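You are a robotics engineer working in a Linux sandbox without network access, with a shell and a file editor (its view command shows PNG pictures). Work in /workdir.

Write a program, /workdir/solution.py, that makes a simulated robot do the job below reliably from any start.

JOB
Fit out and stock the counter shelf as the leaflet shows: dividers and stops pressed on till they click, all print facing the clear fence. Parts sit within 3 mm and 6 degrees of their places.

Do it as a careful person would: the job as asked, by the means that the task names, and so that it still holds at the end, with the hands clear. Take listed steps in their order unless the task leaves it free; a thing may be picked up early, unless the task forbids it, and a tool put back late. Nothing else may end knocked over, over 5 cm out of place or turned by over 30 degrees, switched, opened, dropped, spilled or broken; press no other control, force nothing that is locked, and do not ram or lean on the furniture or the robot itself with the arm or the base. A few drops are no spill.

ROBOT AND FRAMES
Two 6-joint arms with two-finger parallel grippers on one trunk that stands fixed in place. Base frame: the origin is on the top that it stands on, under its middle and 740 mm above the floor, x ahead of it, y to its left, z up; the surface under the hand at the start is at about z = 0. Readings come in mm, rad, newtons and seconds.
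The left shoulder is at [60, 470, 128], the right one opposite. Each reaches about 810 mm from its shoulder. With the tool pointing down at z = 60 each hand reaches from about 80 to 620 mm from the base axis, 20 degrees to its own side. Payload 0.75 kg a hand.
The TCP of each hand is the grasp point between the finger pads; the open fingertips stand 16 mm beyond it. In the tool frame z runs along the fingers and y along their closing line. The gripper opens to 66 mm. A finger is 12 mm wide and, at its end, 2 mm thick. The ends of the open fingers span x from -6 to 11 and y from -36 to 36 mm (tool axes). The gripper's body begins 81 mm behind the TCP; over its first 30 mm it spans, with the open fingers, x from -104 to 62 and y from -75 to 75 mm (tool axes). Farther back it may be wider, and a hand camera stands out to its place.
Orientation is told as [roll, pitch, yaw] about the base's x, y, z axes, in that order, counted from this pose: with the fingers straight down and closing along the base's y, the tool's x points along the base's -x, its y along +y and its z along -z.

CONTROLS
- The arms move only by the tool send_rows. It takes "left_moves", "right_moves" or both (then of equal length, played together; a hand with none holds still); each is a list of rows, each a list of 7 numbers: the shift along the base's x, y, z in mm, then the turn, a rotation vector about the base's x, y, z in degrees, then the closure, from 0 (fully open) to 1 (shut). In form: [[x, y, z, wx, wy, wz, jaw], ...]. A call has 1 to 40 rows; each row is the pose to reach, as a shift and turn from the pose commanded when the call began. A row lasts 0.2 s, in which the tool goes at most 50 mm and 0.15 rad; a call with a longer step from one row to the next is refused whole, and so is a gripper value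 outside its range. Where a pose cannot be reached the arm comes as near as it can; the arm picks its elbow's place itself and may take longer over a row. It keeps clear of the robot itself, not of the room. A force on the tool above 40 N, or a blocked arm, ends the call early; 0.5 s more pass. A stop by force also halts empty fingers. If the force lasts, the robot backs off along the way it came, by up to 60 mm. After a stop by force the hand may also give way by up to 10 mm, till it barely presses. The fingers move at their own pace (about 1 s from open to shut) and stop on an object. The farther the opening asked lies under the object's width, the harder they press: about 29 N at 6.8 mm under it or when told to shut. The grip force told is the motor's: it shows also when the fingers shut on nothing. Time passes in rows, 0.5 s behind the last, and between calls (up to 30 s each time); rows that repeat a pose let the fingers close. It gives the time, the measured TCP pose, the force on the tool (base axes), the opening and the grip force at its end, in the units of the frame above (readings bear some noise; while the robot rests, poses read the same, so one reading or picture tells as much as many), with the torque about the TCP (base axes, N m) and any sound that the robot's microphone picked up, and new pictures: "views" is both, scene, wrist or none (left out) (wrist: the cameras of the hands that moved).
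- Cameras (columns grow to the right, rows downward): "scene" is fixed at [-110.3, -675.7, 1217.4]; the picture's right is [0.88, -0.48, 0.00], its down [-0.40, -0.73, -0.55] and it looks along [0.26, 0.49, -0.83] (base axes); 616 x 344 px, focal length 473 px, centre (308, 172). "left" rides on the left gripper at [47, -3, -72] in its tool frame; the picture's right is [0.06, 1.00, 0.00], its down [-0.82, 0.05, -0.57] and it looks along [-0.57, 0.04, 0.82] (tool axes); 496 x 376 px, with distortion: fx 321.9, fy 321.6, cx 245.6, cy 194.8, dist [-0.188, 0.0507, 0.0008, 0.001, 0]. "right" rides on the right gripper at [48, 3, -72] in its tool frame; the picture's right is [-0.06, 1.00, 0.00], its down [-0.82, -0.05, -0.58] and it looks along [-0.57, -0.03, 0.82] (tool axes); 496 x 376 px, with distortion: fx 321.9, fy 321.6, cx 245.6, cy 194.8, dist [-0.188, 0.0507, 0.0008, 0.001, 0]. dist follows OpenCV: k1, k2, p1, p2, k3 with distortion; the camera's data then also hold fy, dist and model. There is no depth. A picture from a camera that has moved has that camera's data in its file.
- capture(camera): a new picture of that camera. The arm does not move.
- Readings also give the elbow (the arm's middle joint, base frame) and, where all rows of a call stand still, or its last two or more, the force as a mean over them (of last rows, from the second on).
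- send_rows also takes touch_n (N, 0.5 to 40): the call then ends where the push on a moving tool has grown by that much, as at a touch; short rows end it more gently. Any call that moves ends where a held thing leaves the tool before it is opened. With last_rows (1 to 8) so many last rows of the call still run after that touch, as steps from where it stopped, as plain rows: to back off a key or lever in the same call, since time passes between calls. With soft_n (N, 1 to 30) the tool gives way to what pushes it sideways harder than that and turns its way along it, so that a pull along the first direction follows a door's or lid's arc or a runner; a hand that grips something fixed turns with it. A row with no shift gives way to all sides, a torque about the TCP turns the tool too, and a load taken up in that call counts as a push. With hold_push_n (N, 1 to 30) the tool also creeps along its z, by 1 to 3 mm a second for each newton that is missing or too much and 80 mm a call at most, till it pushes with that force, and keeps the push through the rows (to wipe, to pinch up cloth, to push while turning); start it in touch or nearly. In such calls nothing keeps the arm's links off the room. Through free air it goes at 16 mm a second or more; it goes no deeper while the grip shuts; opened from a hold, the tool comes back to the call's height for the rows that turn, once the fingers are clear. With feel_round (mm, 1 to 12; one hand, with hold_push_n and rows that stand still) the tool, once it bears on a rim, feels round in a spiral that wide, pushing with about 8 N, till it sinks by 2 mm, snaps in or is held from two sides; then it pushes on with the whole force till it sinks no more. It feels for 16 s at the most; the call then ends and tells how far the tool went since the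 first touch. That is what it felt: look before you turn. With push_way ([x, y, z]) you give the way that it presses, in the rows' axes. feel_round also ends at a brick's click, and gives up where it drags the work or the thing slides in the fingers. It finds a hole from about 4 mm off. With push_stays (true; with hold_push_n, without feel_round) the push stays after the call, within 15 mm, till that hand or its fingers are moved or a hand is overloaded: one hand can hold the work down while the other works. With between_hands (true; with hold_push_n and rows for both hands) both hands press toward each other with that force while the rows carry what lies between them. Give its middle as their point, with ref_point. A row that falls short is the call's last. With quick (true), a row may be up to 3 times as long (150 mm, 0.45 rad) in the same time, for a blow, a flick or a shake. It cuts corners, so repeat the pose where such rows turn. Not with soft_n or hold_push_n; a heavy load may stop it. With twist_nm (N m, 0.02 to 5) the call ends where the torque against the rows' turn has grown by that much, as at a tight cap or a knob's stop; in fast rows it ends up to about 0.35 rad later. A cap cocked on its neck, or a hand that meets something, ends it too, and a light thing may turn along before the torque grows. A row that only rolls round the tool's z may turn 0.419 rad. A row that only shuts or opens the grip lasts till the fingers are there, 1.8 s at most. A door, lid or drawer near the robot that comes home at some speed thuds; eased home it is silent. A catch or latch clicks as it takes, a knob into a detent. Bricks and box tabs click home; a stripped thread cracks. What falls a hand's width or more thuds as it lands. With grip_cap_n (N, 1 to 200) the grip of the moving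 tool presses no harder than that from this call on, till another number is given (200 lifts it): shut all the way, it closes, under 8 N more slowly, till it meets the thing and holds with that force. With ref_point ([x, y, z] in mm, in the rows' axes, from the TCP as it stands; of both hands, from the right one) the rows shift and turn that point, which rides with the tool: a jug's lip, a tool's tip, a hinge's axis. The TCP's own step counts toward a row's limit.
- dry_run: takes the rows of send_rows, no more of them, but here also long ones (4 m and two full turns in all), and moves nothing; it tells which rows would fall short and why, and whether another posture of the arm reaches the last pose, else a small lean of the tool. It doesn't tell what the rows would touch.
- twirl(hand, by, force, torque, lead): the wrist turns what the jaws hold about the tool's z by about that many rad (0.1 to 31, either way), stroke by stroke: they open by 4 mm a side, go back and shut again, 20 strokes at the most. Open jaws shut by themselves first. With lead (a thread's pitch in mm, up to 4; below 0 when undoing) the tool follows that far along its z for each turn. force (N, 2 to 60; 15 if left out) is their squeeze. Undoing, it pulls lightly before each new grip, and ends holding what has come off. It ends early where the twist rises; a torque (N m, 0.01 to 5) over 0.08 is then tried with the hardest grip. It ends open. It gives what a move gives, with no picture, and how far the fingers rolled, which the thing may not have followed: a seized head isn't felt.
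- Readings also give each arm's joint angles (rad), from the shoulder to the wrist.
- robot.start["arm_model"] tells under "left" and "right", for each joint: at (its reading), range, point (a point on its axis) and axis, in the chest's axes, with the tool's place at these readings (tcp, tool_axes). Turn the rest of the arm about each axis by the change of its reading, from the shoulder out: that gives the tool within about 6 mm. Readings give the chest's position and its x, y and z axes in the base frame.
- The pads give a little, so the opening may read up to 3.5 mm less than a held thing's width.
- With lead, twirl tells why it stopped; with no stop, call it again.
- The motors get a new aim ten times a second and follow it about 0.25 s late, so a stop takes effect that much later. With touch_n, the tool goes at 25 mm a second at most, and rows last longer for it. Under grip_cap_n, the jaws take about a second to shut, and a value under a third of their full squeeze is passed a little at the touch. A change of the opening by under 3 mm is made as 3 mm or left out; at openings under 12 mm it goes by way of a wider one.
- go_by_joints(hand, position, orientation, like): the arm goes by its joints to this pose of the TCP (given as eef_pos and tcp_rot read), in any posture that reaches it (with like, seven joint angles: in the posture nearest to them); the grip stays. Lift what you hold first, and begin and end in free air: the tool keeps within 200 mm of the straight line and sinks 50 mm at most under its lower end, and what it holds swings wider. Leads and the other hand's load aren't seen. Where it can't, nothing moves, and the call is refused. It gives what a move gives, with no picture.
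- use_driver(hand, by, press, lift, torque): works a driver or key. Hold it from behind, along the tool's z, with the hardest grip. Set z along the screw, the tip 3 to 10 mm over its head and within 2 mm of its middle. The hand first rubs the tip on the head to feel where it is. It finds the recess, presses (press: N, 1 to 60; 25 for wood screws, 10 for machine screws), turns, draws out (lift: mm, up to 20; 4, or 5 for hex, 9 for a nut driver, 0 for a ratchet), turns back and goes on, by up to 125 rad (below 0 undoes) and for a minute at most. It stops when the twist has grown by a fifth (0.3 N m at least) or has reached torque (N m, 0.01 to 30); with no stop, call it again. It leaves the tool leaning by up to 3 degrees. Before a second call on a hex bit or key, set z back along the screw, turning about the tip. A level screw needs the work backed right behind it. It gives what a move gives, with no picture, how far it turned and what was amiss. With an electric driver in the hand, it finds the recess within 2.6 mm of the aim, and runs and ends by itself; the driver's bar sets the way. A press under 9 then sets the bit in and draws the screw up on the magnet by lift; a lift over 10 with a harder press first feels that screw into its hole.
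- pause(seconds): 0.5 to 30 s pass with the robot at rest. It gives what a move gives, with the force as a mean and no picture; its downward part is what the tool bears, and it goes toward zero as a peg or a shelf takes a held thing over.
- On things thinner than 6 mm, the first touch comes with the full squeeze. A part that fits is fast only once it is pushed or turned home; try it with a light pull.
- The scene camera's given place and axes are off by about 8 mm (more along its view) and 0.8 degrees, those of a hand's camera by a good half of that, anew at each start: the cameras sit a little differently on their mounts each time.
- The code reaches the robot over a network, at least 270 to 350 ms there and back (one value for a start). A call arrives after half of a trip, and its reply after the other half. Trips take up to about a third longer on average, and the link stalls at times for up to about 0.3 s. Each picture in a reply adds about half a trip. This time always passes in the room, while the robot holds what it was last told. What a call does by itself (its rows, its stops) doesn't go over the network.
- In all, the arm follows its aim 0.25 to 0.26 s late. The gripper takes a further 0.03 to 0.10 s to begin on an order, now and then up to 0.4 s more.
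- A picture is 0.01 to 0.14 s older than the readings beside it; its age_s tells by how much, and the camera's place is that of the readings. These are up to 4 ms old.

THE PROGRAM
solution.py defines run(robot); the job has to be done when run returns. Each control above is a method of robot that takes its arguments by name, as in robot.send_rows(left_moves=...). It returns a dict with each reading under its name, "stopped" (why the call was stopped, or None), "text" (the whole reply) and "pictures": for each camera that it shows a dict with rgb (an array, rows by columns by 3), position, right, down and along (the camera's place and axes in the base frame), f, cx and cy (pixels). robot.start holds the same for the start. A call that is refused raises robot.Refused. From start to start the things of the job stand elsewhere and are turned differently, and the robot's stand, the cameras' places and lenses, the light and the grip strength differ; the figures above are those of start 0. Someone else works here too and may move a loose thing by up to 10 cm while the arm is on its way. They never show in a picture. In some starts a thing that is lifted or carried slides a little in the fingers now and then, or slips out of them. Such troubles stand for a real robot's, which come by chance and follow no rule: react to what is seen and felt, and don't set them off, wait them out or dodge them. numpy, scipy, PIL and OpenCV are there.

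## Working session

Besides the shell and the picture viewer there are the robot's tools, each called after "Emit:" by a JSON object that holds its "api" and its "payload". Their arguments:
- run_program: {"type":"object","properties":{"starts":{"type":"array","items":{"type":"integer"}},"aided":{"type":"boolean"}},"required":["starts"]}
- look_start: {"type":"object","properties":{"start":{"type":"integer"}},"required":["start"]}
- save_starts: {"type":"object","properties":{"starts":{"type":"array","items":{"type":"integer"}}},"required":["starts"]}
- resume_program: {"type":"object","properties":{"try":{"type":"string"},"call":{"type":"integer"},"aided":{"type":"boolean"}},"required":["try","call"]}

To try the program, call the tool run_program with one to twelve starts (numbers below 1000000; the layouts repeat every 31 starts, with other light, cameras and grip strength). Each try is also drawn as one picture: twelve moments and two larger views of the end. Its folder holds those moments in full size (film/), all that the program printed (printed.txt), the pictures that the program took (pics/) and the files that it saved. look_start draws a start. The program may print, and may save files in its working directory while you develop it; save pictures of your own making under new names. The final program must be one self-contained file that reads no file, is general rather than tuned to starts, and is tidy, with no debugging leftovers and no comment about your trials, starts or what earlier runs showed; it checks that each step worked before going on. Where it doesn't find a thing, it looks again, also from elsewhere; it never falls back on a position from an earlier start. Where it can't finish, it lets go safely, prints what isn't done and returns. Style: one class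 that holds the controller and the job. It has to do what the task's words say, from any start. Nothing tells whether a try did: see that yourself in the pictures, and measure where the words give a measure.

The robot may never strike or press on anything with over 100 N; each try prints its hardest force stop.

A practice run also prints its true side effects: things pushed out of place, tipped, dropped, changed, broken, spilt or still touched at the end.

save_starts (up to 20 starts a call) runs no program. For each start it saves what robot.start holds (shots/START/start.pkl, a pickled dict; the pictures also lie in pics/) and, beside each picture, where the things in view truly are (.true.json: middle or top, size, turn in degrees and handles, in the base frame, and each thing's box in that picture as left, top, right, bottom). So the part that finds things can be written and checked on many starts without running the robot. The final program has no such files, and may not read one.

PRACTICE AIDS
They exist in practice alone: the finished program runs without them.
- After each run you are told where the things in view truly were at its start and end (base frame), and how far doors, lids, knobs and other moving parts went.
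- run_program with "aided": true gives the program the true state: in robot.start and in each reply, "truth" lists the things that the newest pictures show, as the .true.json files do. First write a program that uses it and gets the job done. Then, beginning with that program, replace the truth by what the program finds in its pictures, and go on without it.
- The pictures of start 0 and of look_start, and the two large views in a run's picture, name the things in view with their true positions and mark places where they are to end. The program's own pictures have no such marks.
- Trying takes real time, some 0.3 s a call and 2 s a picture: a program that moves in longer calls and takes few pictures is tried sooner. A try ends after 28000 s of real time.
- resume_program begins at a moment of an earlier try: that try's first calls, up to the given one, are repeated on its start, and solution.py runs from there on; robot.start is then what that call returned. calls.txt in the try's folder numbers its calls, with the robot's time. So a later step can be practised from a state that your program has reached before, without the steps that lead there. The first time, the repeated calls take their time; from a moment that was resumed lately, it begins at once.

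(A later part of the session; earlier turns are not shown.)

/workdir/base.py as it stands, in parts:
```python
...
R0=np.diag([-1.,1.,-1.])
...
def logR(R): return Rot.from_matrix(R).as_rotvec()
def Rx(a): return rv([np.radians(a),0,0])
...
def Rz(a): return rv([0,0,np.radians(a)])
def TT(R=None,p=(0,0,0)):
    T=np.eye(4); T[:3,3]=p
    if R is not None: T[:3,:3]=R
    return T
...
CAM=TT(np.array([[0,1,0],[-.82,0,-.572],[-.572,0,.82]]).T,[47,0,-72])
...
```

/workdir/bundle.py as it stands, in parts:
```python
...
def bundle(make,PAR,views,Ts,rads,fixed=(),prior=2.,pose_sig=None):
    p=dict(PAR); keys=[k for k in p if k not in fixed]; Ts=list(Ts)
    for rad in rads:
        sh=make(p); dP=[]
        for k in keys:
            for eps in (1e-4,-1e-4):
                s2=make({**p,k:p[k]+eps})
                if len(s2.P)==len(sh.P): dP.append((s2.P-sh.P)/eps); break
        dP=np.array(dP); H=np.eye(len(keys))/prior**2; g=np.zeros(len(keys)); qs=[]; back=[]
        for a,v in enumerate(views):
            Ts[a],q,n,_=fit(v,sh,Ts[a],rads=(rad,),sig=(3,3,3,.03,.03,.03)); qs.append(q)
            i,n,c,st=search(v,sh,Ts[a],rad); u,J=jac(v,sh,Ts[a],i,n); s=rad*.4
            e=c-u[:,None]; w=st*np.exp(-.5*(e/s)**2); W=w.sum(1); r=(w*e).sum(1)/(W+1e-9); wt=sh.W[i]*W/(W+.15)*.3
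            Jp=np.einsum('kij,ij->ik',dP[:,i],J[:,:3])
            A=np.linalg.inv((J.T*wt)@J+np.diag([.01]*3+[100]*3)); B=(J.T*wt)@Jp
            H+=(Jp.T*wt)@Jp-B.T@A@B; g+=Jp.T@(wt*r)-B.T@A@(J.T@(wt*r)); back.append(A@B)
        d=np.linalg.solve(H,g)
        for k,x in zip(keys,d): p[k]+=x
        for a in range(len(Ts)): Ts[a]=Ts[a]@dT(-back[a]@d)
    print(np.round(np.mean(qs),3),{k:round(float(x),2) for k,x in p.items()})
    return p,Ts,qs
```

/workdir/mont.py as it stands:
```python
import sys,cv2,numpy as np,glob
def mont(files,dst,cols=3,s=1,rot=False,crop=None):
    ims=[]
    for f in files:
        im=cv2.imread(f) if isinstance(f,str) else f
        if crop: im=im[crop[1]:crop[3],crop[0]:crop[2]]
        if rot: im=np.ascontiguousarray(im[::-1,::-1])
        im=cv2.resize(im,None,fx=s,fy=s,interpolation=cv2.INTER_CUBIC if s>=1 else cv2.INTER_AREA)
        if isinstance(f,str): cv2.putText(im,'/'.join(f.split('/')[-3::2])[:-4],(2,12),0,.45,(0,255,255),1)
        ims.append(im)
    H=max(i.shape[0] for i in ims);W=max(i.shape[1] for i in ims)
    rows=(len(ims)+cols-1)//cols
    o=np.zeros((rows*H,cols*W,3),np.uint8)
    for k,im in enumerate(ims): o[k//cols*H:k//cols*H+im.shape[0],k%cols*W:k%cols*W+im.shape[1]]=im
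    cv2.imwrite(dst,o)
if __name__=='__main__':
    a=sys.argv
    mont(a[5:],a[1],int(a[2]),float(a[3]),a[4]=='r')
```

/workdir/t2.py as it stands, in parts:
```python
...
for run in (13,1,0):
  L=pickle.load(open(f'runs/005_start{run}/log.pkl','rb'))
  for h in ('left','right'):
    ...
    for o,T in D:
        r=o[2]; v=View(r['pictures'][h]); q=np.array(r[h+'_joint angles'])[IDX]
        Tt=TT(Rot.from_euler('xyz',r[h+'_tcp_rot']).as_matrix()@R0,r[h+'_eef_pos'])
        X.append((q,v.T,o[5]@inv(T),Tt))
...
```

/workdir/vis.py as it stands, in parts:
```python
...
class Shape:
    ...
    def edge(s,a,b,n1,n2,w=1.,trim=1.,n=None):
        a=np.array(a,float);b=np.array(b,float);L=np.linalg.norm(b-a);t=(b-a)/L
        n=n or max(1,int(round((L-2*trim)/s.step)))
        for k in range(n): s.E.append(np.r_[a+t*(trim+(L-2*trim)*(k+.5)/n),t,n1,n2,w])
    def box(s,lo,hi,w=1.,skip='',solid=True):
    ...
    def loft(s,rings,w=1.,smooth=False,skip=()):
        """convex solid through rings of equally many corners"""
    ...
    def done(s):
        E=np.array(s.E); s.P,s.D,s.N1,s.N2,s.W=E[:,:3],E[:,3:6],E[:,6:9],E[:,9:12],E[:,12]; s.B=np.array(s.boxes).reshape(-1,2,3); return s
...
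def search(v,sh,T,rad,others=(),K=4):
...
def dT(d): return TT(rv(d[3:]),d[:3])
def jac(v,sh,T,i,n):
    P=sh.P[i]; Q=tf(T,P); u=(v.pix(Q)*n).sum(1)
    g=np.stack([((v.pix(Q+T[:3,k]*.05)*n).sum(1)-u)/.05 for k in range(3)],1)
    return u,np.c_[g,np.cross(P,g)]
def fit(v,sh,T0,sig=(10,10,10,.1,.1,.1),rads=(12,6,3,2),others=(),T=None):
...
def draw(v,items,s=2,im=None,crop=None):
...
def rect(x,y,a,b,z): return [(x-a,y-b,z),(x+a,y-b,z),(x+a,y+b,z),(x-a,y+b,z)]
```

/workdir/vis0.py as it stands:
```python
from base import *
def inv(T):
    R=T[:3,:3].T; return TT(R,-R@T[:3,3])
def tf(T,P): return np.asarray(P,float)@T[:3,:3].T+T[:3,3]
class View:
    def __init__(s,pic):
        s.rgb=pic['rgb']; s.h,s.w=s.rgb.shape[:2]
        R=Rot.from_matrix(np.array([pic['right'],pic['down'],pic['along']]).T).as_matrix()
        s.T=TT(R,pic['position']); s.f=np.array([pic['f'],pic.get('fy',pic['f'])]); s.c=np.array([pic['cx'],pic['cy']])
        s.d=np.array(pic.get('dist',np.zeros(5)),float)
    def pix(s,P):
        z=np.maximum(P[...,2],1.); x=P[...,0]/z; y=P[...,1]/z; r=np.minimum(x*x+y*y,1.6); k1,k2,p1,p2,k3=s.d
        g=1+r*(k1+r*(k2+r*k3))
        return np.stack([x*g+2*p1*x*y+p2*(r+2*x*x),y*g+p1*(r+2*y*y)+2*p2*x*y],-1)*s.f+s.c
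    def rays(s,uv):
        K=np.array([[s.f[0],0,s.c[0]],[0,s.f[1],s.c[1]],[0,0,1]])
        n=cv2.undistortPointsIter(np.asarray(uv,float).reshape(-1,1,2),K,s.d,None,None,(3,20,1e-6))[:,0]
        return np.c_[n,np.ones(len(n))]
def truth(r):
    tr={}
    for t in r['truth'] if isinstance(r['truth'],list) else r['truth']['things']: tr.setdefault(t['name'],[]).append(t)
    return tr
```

View /workdir/v/a.png

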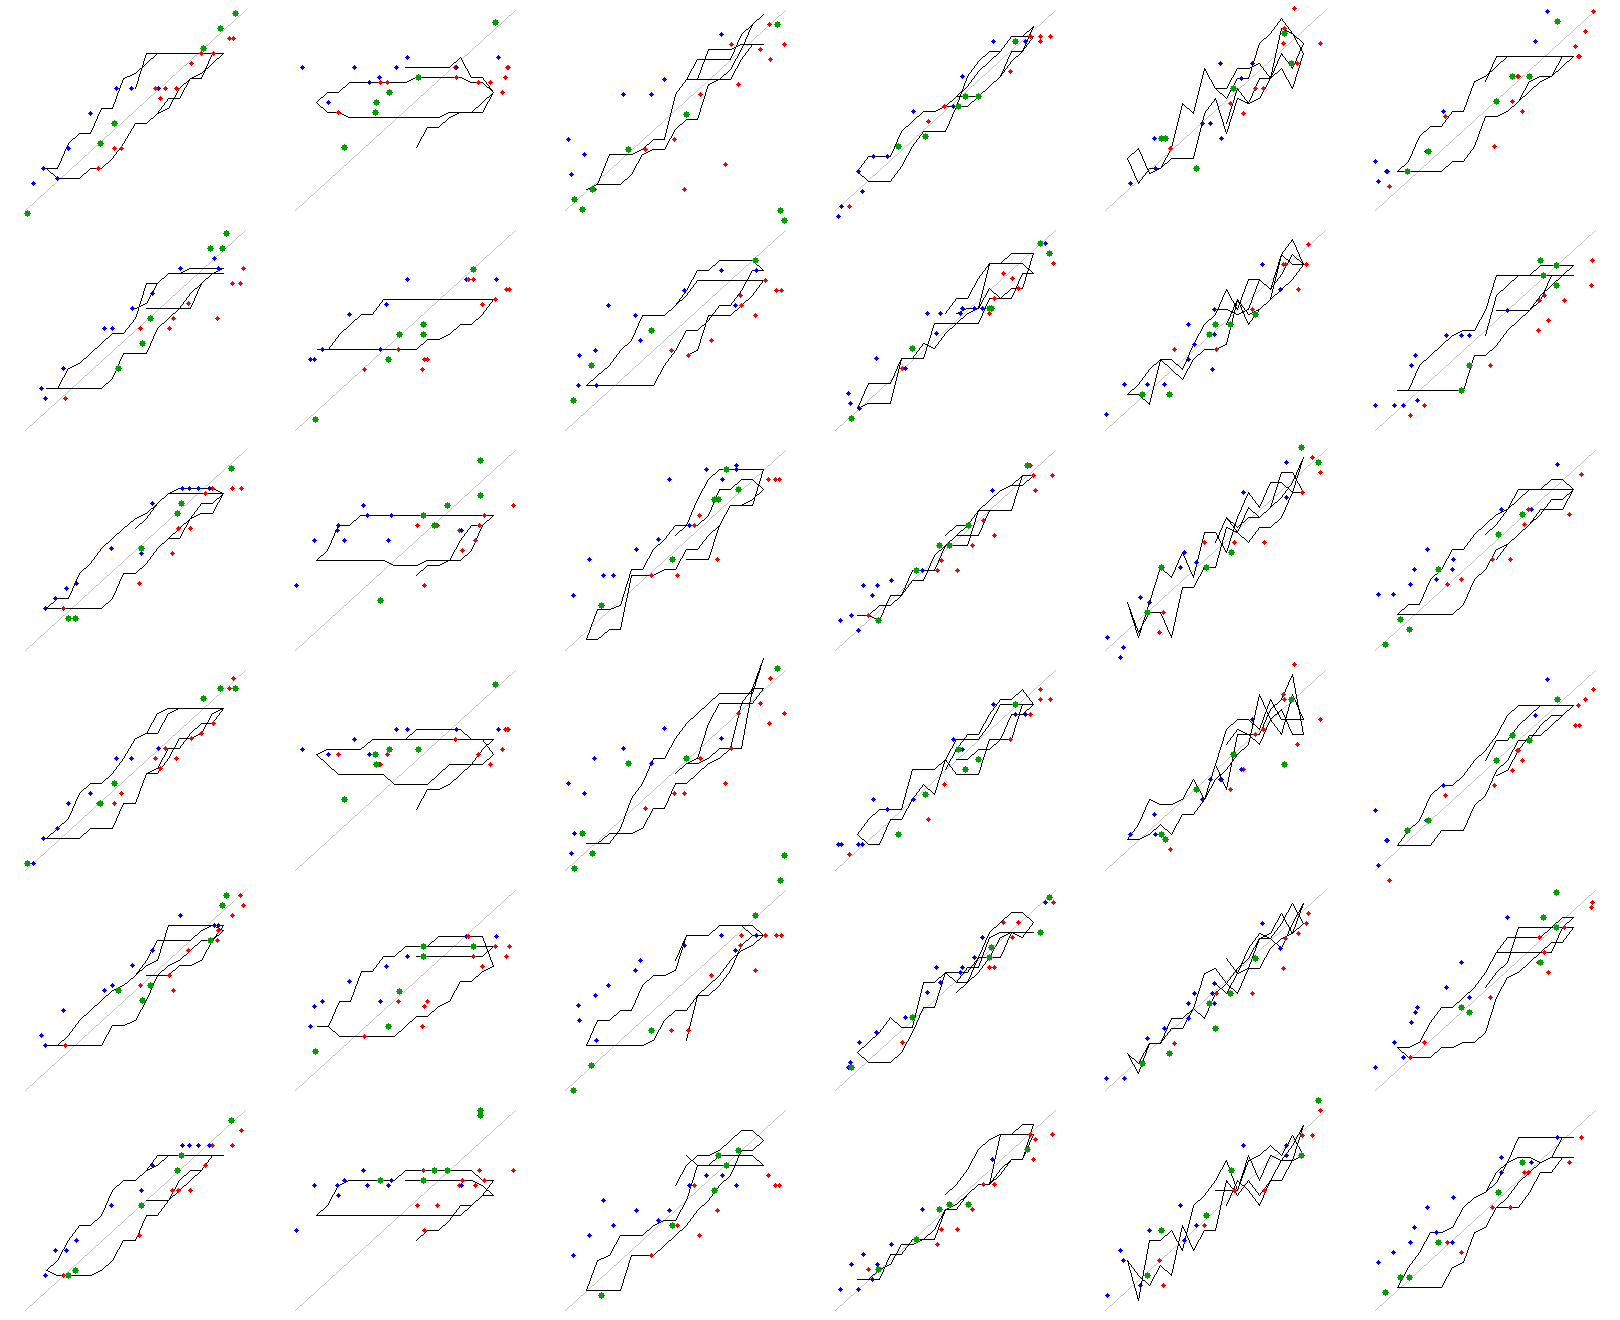

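```bash
cd /workdir; cat > t4.py <<'E'
from vis import *
from mont import mont
from scipy.optimize import least_squares
def toolT(r,h): return TT(Rot.from_euler('xyz',r[h+'_tcp_rot']).as_matrix()@R0,r[h+'_eef_pos'])
def fing(p,op,step=1.5):
    s=Shape(step)
    for sg in (1,-1):
        A=np.array([p[0],sg*(op/2+p[1]),16+p[2]]); B=np.array([-6+p[3],sg*(op/2+p[4]),16+p[5]]); C=np.array([6+p[3],sg*(op/2+p[4]),16+p[5]])
        z=[0,0,-1]
        s.edge(A,A+[p[6],sg*p[7],-25],z,z,n=16,trim=2)
        s.edge(B,B+[p[8],sg*p[9],-35],z,z,n=24,trim=2)
        if op>30: s.edge(B,C,z,z,n=6,trim=1.5)
    return s.done()
if __name__=='__main__':
  G=[]
  for run in (2,5):
    L=pickle.load(open(f'runs/006_start{run}/log.pkl','rb'))
    for h in ('left','right'):
        g=[]
        for tag,hh,r in L:
            if hh==h and r[h+'_opening']>8:
                v=View(r['pictures'][h]); v.mask=np.zeros((v.h,v.w),bool); g.append((v,r[h+'_opening'],inv(v.T)@toolT(r,h)))
        G.append(g)
  # tip corners by hand-free extraction: lowest dark point and silhouette lines
  p=np.array([6,2,0,0,0,0,10,7,-10,1.5]); X=np.zeros((4,6))
  import itertools
  # coarse: tip point per finger
  def tips(v):
      d=(cv2.blur(v.rgb,(3,3)).max(2)<60).astype(np.uint8); d=cv2.morphologyEx(d,cv2.MORPH_OPEN,np.ones((5,5),np.uint8))
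      n,lab=cv2.connectedComponents(d); out=[]
      for x in (3,v.w-4):
          col=lab[200:,x]; k=np.bincount(col[col>0]).argmax(); ys,xs=np.nonzero(lab==k); j=np.argmin(ys-.6*xs*(1 if x<10 else -1)); out.append((xs[j],ys[j]))
      return np.array(out,float)
  for k,g in enumerate(G):
      tp=[(v,op,T,tips(v)) for v,op,T in g if op>30]
      s=least_squares(lambda x:np.r_[np.ravel([v.pix(tf(T@dT(x),[[6,-op/2-.5,16],[6,op/2+.5,16]]))-t for v,op,T,t in tp]),x[:3]/4,x[3:]/.01],np.zeros(6),loss='soft_l1'); X[k]=s.x; print(s.x[:3],np.degrees(s.x[3:]),np.abs(s.fun).mean())
  for rad in (25,15,8,4,2,2):
      M=[]
      for k,g in enumerate(G):
          for v,op,T in g:
              i,n,c,st=search(v,fing(p,op),T@dT(X[k]),rad); M.append((k,v,op,T,i,n,c[:,0]))
      def res(x):
          p=x[:10];X=x[10:].reshape(4,6); sh={}
          o=[(v.pix(tf(T@dT(X[k]),sh.setdefault(op,None) if sh.get(op) is not None else sh.__setitem__(op,fing(p,op).P) or sh[op])[i])*n).sum(1)-c for k,v,op,T,i,n,c in M]
          return np.r_[np.concatenate(o),(X[:,:3]/4).ravel(),(X[:,3:]/.008).ravel(),p[3]*10,p[5]*10,(p[0]-6)/1,p[2]/1]
      s=least_squares(res,np.r_[p,X.ravel()],loss='cauchy',f_scale=max(rad/6,.3),max_nfev=12); p=s.x[:10];X=s.x[10:].reshape(4,6)
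      print(np.round(p,2).tolist(),np.median(np.abs(s.fun)))
  print(np.c_[X[:,:3],np.degrees(X[:,3:])])
  mont([draw(v,[(fing(p,op),T@dT(X[2]))],3,crop=(100,110,400,330)) for v,op,T in (G[2][0],G[2][4])],'v/a.png',2,1)
E
time python3 t4.py
```

```text
[-2.7 -3.9  4.3] [ 0.1 -0.   0.2] 0.6748140144021098
[  7.    4.3 -11.8] [-0.3  0.  -0.1] 0.5568964748973817
[ 1.9 -7.8 -4.6] [-0.1  0.   0.7] 0.39339168720633955
[  7.2   6.7 -10. ] [0.1 0.  0.2] 0.647350528409434
[5.19, 2.26, -0.22, 1.11, 0.1, 0.34, 8.9, 7.14, -9.24, 3.35] 0.45620459351628995
[4.36, 1.01, -0.4, 0.07, -0.05, 0.2, 5.17, 10.5, -12.92, 3.61] 0.40259372265165894
[4.32, 0.48, -0.07, 0.01, -0.03, -0.0, 4.81, 11.35, -12.89, 3.58] 0.39783374813597927
[4.33, 0.46, -0.06, 0.0, -0.01, -0.0, 4.8, 11.4, -12.81, 3.54] 0.3598779753773025
[4.46, 0.07, -0.02, 0.0, 0.01, -0.0, 4.56, 12.0, -12.89, 3.55] 0.3213584442445807
[4.47, 0.03, -0.01, 0.0, 0.01, -0.0, 4.55, 12.06, -12.89, 3.55] 0.32696863771450424
[[  0.   -3.6   5.2   0.8  -0.3   0.1]
 [  9.7   4.  -11.8  -0.6   0.1  -0.4]
 [  4.6  -7.7  -4.9  -0.    0.    0.3]
 [  9.9   6.6 -10.5   0.1   0.    0.2]]
real	0m26.778s
user	0m31.472s
sys	0m0.295s
```

View /workdir/v/a.png

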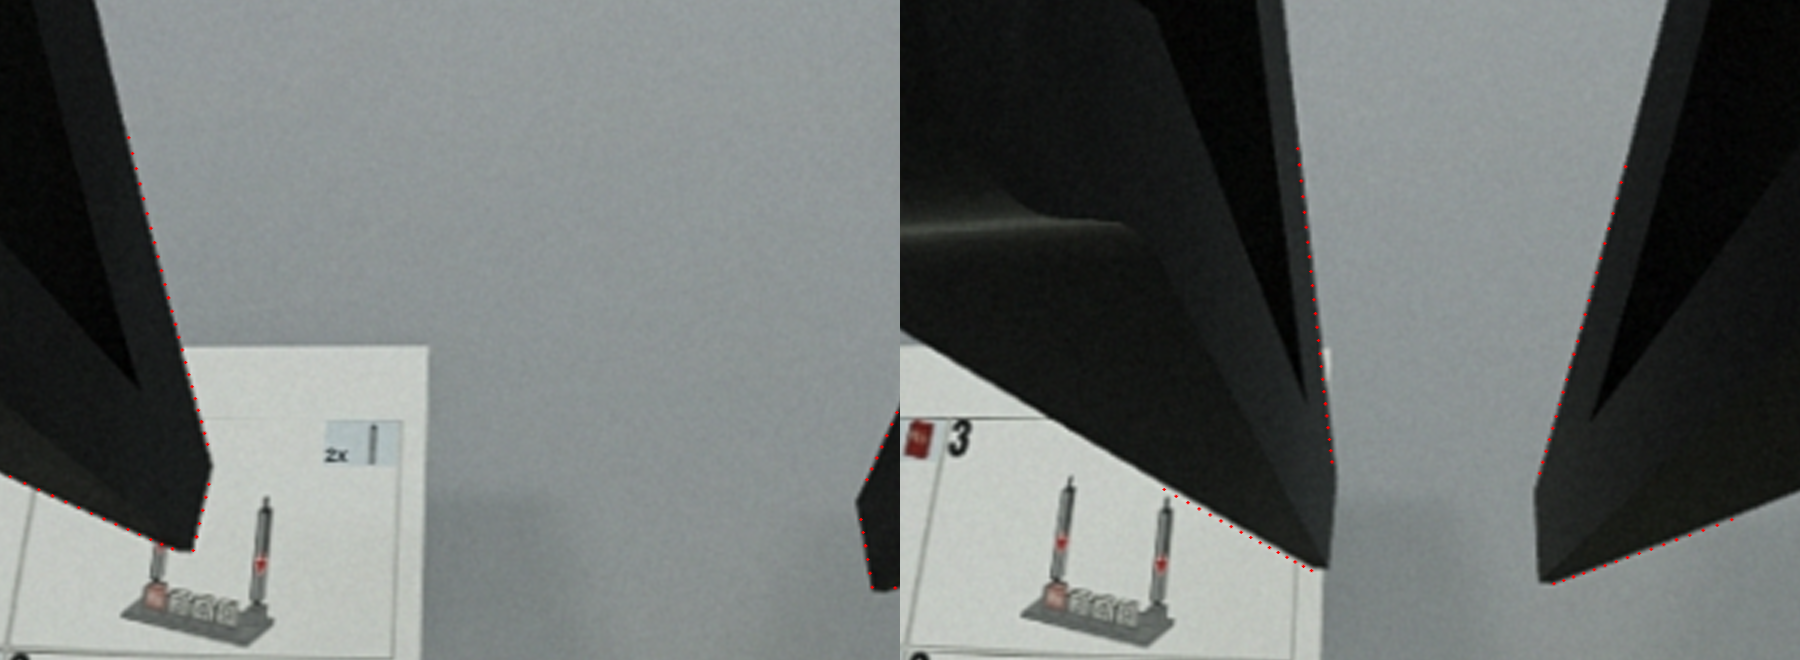

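```bash
cd /workdir; cat > t5.py <<'E'
from vis import *
from mont import mont
from t4 import toolT
from scipy.optimize import least_squares
def fingP(p,op):
    out=[]
    for sg,u in ((1,p[:8]),(-1,p[8:16])):
        y=sg*(op/2+p[16]); B=np.array([u[0],y,16]); A=np.array([u[1],y+sg*u[2],16]); C=np.array([u[7],y,16])
        out+=[(A,A+[u[3],sg*u[4],-25],16,2),(B,B+[u[5],sg*u[6],-35],24,2)]
        if op>30: out.append((B,C,6,1.5))
    return out
def fing(p,op):
    s=Shape(); z=[0,0,-1]
    for a,b,n,t in fingP(p,op): s.edge(a,b,z,z,n=n,trim=t)
    return s.done()
if __name__=='__main__':
  G=[]
  for run in (2,5):
    L=pickle.load(open(f'runs/006_start{run}/log.pkl','rb'))
    for h in ('left','right'):
        g=[]
        for tag,hh,r in L:
            if hh==h and r[h+'_opening']>8:
                v=View(r['pictures'][h]); v.mask=np.zeros((v.h,v.w),bool); g.append((v,r[h+'_opening'],inv(v.T)@toolT(r,h)))
        G.append(g)
  p=np.array([-6,6,1,5,11,-12.9,3.5,6]*2+[0.]); X=np.array([[0,-3.6,5.2,.8,-.3,.1],[9.7,4,-11.8,-.6,.1,-.4],[4.6,-7.7,-4.9,0,0,.3],[9.9,6.6,-10.5,.1,0,.2]]); X[:,3:]*=np.pi/180
  for rad in (8,4,2,2):
      M=[]
      for k,g in enumerate(G):
          for v,op,T in g:
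              i,n,c,st=search(v,fing(p,op),T@dT(X[k]),rad); M.append((k,v,op,T,i,n,c[:,0]))
      def res(x):
          p=x[:17];X=x[17:].reshape(4,6); sh={op:fing(p,op).P for op in set(m[2] for m in M)}
          o=[(v.pix(tf(T@dT(X[k]),sh[op][i]))*n).sum(1)-c for k,v,op,T,i,n,c in M]
          return np.r_[np.concatenate(o),(X[:,:3]/12).ravel(),(X[:,3:]/.02).ravel(),(p[0]+p[8]+12)*.2,(p[[1,9,7,15]]-6)*.3,(p[[2,10]]-1)*.3]
      s=least_squares(res,np.r_[p,X.ravel()],loss='cauchy',f_scale=max(rad/6,.3),max_nfev=12); p=s.x[:17];X=s.x[17:].reshape(4,6)
      print(np.round(p,2).tolist(),np.median(np.abs(s.fun)))
  print(np.c_[X[:,:3],np.degrees(X[:,3:])])
  pickle.dump(p,open('pf.pkl','wb'))
  sh=fing(p,66); out=[]
  for i in range(34):
    r=pickle.load(open(f'shots/{i}/start.pkl','rb'))
    for h in ('left','right'):
        v=View(r['pictures'][h]); v.mask=np.zeros((v.h,v.w),bool); T0=inv(v.T)@toolT(r,h); rg=np.random.default_rng(0)
        T,q,n,H=max((fit(v,sh,T0,(10,10,10,.008,.008,.008),(24,12,6,3,2),T=T0@TT(None,rg.normal(0,6,3))) for k in range(10)),key=lambda a:a[1])
        D=inv(T0)@T; out.append([*D[:3,3],*np.degrees(logR(D[:3,:3])),q*100,*inv(T)[:3,3],*np.degrees(logR(CAM[:3,:3].T@inv(T)[:3,:3]))])
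  out=np.array(out); print(np.sort(out[:,6])); out=out[out[:,6]>70]; print(out.mean(0),out.std(0),out.min(0),out.max(0),sep='\n')
E
time python3 t5.py
```

```text
[-5.15, 5.24, -0.65, 5.19, 11.21, -12.69, 3.4, 6.02, -5.82, 4.04, 2.09, 4.82, 11.79, -13.25, 3.81, 5.97, -0.05] 0.40016725842212963
[-4.12, 6.76, -2.17, 5.1, 10.96, -12.22, 3.33, 5.93, -5.23, 4.47, 2.8, 4.62, 11.7, -13.31, 3.74, 5.73, -0.03] 0.3784210916615057
[-4.53, 6.09, -1.01, 5.69, 9.02, -12.09, 3.31, 6.01, -5.45, 4.41, 2.25, 4.6, 11.74, -13.25, 3.71, 6.01, -0.02] 0.3480267289692165
[-4.96, 6.33, -3.24, 5.06, 11.13, -11.93, 3.33, 5.96, -6.21, 3.47, 2.98, 4.56, 11.74, -13.29, 3.65, 5.9, -0.02] 0.3406711177784132
[[ -0.4  -3.4   5.2   1.1  -0.1   1.1]
 [  9.2   4.2 -11.8  -0.2   0.1   0.8]
 [  4.2  -7.7  -5.   -0.    0.2   1. ]
 [  9.2   6.7 -10.3   0.2  -0.    1.4]]
[80.1 85.5 86.  86.2 86.6 86.9 87.  87.2 87.7 88.  88.  88.3 89.4 89.6 89.6 89.8 90.2 90.8 91.  91.1 91.3 91.4 91.7 91.8 91.9 92.1 92.4 92.5 92.6 92.7 92.9 92.9 92.9 93.1 93.2 93.3 93.5 93.6 93.6
 93.7 94.  94.  94.  94.2 94.2 94.4 94.4 94.5 94.7 94.8 94.8 94.8 94.8 94.8 94.9 94.9 95.1 95.1 95.4 95.4 95.4 95.6 95.6 96.  96.  96.2 96.3 96.4]
[  4.1  -0.6  -0.6  -0.   -0.    0.9  92.2  43.3  -0.1 -71.3  -0.2   0.5  -0.7]
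[3.9 3.  5.2 0.3 0.2 0.4 3.3 3.7 4.  5.2 0.2 2.2 2.8]
[ -6.8  -8.  -13.2  -0.6  -0.4  -0.   80.1  34.8  -7.5 -82.   -0.6  -2.3  -4. ]
[ 13.8   6.3  11.3   0.7   0.4   1.7  96.4  52.9   9.8 -58.8   0.1   3.3   2.6]
real	0m35.956s
user	0m39.206s
sys	0m0.363s
```

```bash
cd /workdir; cat > t6.py <<'E'
from vis import *
from mont import mont
from t4 import toolT
import t5
def fing(p,op):
    s=Shape(); z=[0,0,-1]
    for sg,u in ((1,p[:8]),(-1,p[8:16])):
        y=sg*(op/2+p[16]); zz=p[17]; B=np.array([u[0],y,zz]); A=np.array([u[1],y+sg*u[2],zz]); C=np.array([u[0]+11,y,zz])
        s.edge(A,A+[u[3],sg*u[4],-25],z,z,n=16,trim=2); s.edge(B,B+[u[5],sg*u[6],-35],z,z,n=24,trim=2)
        if op>30: s.edge(B,C,z,z,n=6,trim=1.5)
    return s.done()
if __name__=='__main__':
  G=[]
  for run in (2,5):
    L=pickle.load(open(f'runs/006_start{run}/log.pkl','rb'))
    for h in ('left','right'): G.append([(View(r['pictures'][h]),r[h+'_opening'],inv(View(r['pictures'][h]).T)@toolT(r,h)) for tag,hh,r in L if hh==h and r[h+'_opening']>8])
  for i in range(34):
    r=pickle.load(open(f'shots/{i}/start.pkl','rb'))
    for h in ('left','right'):
        v=View(r['pictures'][h]); G.append([(v,66,inv(v.T)@toolT(r,h))])
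  p0=pickle.load(open('pf.pkl','rb')); sh=t5.fing(p0,66); X=[]
  for g in G:
      for v,_,_ in g: v.mask=np.zeros((v.h,v.w),bool)
      v,_,T0=g[0]; rg=np.random.default_rng(0)
      T=max((fit(v,sh,T0,(10,10,10,.008,.008,.008),(24,12,6,3,2),T=T0@TT(None,rg.normal(0,6,3))) for k in range(6)),key=lambda a:a[1])[0]
      X.append(inv(T0)@T)
  p=np.r_[p0,16.]; p[[1,9]]=5;p[[2,10]]=1; pri=p.copy(); ps=np.array([5,3,.5,2,2,2,2,1]*2+[1,5.]); S=np.array([4,4,5,.005,.005,.005])
  for rad in [4]*4+[2]*12:
      H=np.diag(1/ps**2); gr=(pri-p)/ps**2; back=[]; rs=[]
      sh={op:(fing(p,op),np.array([(fing(p+1e-3*e,op).P-fing(p,op).P)/1e-3 for e in np.eye(18)])) for op in set(x[1] for g in G for x in g)}
      for k,g in enumerate(G):
          A=np.diag(1/S**2); a=-np.r_[X[k][:3,3],logR(X[k][:3,:3])]/S**2; B=0
          for v,op,T0 in g:
              s,dP=sh[op]; T=T0@X[k]; i,n,c,st=search(v,s,T,rad); u,J=jac(v,s,T,i,n); r=c[:,0]-u; w=st[:,0]/(1+(r/.5)**2)*2; rs.append(r)
              Jp=np.einsum('kij,ij->ik',dP[:,i],J[:,:3]); A=A+(J.T*w)@J; a=a+J.T@(w*r); B=B+(J.T*w)@Jp; H=H+(Jp.T*w)@Jp; gr=gr+Jp.T@(w*r)
          Ai=np.linalg.inv(A); H-=B.T@Ai@B; gr-=B.T@Ai@a; back.append((Ai,a,B))
      d=np.linalg.solve(H,gr); p+=d
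      for k,(Ai,a,B) in enumerate(back): X[k]=X[k]@dT(Ai@(a-B@d))
  print(np.round(p,2).tolist(),np.median(np.abs(np.concatenate(rs))))
  O=np.array([np.r_[x[:3,3],np.degrees(logR(x[:3,:3]))] for x in X]); print(O[:4],O.mean(0),O.std(0))
  for r in rs[:6]: print(np.round(np.array([np.median(r[:16]),np.median(r[16:40]),np.median(r[-46:-30]),np.median(r[-30:-6])])*10))
  pickle.dump(p,open('pf2.pkl','wb'))
E
time python3 t6.py
```

```text
[-1.87, 8.25, 1.04, 4.99, 10.97, -12.42, 3.4, 5.96, -1.89, 8.27, 0.87, 4.98, 10.94, -12.69, 3.48, 5.9, 0.03, 15.41] 0.10664599802282737
[[ -4.2  -3.6   5.9   0.7  -0.1   0. ]
 [  5.5   4.1 -11.2  -0.5   0.2  -0.3]
 [  0.4  -7.7  -4.3  -0.1   0.1   0.3]
 [  5.6   6.6  -9.7   0.   -0.    0.3]] [ 0.2 -0.5 -0.  -0.   0.   0. ] [3.7 3.2 6.  0.3 0.2 0.3]
[ 0.  2. -4.  1.]
[ 7. 11. -4.  4.]
[ 3. -0. -3.  1.]
[ -6. -13.   1.  -9.]
[-9. -4. 13. -1.]
[-2. -2.  9.  5.]
real	0m16.575s
user	0m15.895s
sys	0m0.596s
```

```bash
cd /workdir; cat > t7.py <<'E'
from vis import *
from mont import mont
from bundle import *
def plate(s,a,z0,z1,r,y0,y1,ax='x',w=1.):
    ang=np.radians([0,22.5,45,67.5,90])
    pr=[(-a,z0),(a,z0)]+[(a-r+r*np.cos(t),z1-r+r*np.sin(t)) for t in ang]+[(-a+r-r*np.sin(t),z1-r+r*np.cos(t)) for t in ang]
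    s.loft([[(x,y,z) for x,z in pr] for y in (y0,y1)],w)
    s.boxes+= [[[-a,y0,z0],[a,y1,z1-r]],[[-a+r*.6,y0,z0],[a-r*.6,y1,z1]]]
def stop(p):
    s=Shape(2); s.box([-16,-p['fd'],0],[16,p['fd'],p['fh']])
    plate(s,p['a'],p['fh'],42,p['r'],p['y0'],p['y1'])
    C=rect(0,0,p['pa'],p['pb'],0)
    for k in range(4): s.edge(C[k],C[(k+1)%4],[0,0,-1],[0,0,-1])
    return s.done()
def div(p):
    s=Shape(3); s.box([p['f0'],-p['fd'],0],[p['f1'],p['fd'],p['fh']])
    plate(s,54,p['fh'],55,p['r'],-p['t'],p['t'])
    return s.done()
def multi(v,sh,T0,n,sig):
    rg=np.random.default_rng(0)
    return max((fit(v,sh,T0,sig,(10,5,3,2),T=TT(None,rg.normal(0,5,3))@T0) for k in range(n)),key=lambda r:r[1])
if __name__=='__main__':
  ims=[]
  for tagk,make,p in (('stop',stop,dict(fd=8,fh=11,a=16,r=8,y0=-2,y1=2,pa=13,pb=5.5)),('div',div,dict(f0=-50,f1=50,fd=7,fh=11,r=12,t=1.5))):
    V=[];Ts=[];sh=make(p)
    for run in (13,1,0):
        L=pickle.load(open(f'runs/005_start{run}/log.pkl','rb')); tr=truth(L[0][2])
        if tagk=='stop':
            S=sorted(tr['back stop'],key=lambda t:np.hypot(t['centre'][0]-350,t['centre'][1]-300))[0]; Tw=TT(Rz(S['yaw'])@Rx(101),S['centre'])@TT(None,[0,0,-21])
        else:
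            S=sorted(tr['lane divider'],key=lambda t:-t['centre'][1])[0]; Tw=TT(Rz(S['yaw']+90),[*S['centre'][:2],0])
        for tag,h,r in L:
            if tag!=tagk: continue
            v=View(r['pictures'][h]); T,q,n,H=multi(v,sh,inv(v.T)@Tw,40,(15,15,15,.05,.05,.05)); 
            if q>.45: V.append(v);Ts.append(T)
    for rads in ([4]*5,[3]*5,[2]*8): p,Ts,qs=bundle(make,p,V,Ts,rads)
    print(np.round(qs,2)*100); sh=make(p)
    for k in np.argsort(qs)[::-1][[0,3,6]]:
        c=V[k].pix(tf(Ts[k],[0,0,24])); s=4.5 if tagk=='stop' else 2.5; w=280/s; c=np.clip(c,w,[496-w,376-w])
        ims.append(draw(V[k],[(sh,Ts[k])],s,crop=(c[0]-w,c[1]-w,c[0]+w,c[1]+w)))
  mont(ims,'v/a.png',3,1)
E
time python3 t7.py
```

```text
0.763 {'fd': 8.03, 'fh': 11.02, 'a': 16.02, 'r': 7.68, 'y0': -0.54, 'y1': 1.02, 'pa': 14.01, 'pb': 7.47}
0.838 {'fd': 7.95, 'fh': 11.05, 'a': 15.97, 'r': 7.65, 'y0': 1.13, 'y1': 1.17, 'pa': 14.15, 'pb': 7.85}
0.846 {'fd': 8.1, 'fh': 11.05, 'a': 15.99, 'r': 7.61, 'y0': 1.31, 'y1': 1.37, 'pa': 15.54, 'pb': 8.09}
[85. 89. 87. 89. 90. 88. 87. 90. 79. 86. 96. 84. 80. 75. 68. 74. 86. 87.]
0.672 {'f0': -48.99, 'f1': 48.71, 'fd': 7.26, 'fh': 10.2, 'r': 12.3, 't': 1.47}
0.695 {'f0': -48.97, 'f1': 48.49, 'fd': 7.24, 'fh': 10.52, 'r': 12.36, 't': 1.48}
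0.708 {'f0': -48.97, 'f1': 48.55, 'fd': 7.09, 'fh': 10.74, 'r': 12.46, 't': 1.49}
[77. 74. 77. 71. 74. 63. 71. 78. 72. 75. 76. 62. 62. 56. 74.]
real	0m22.712s
user	0m22.271s
sys	0m0.297s
```

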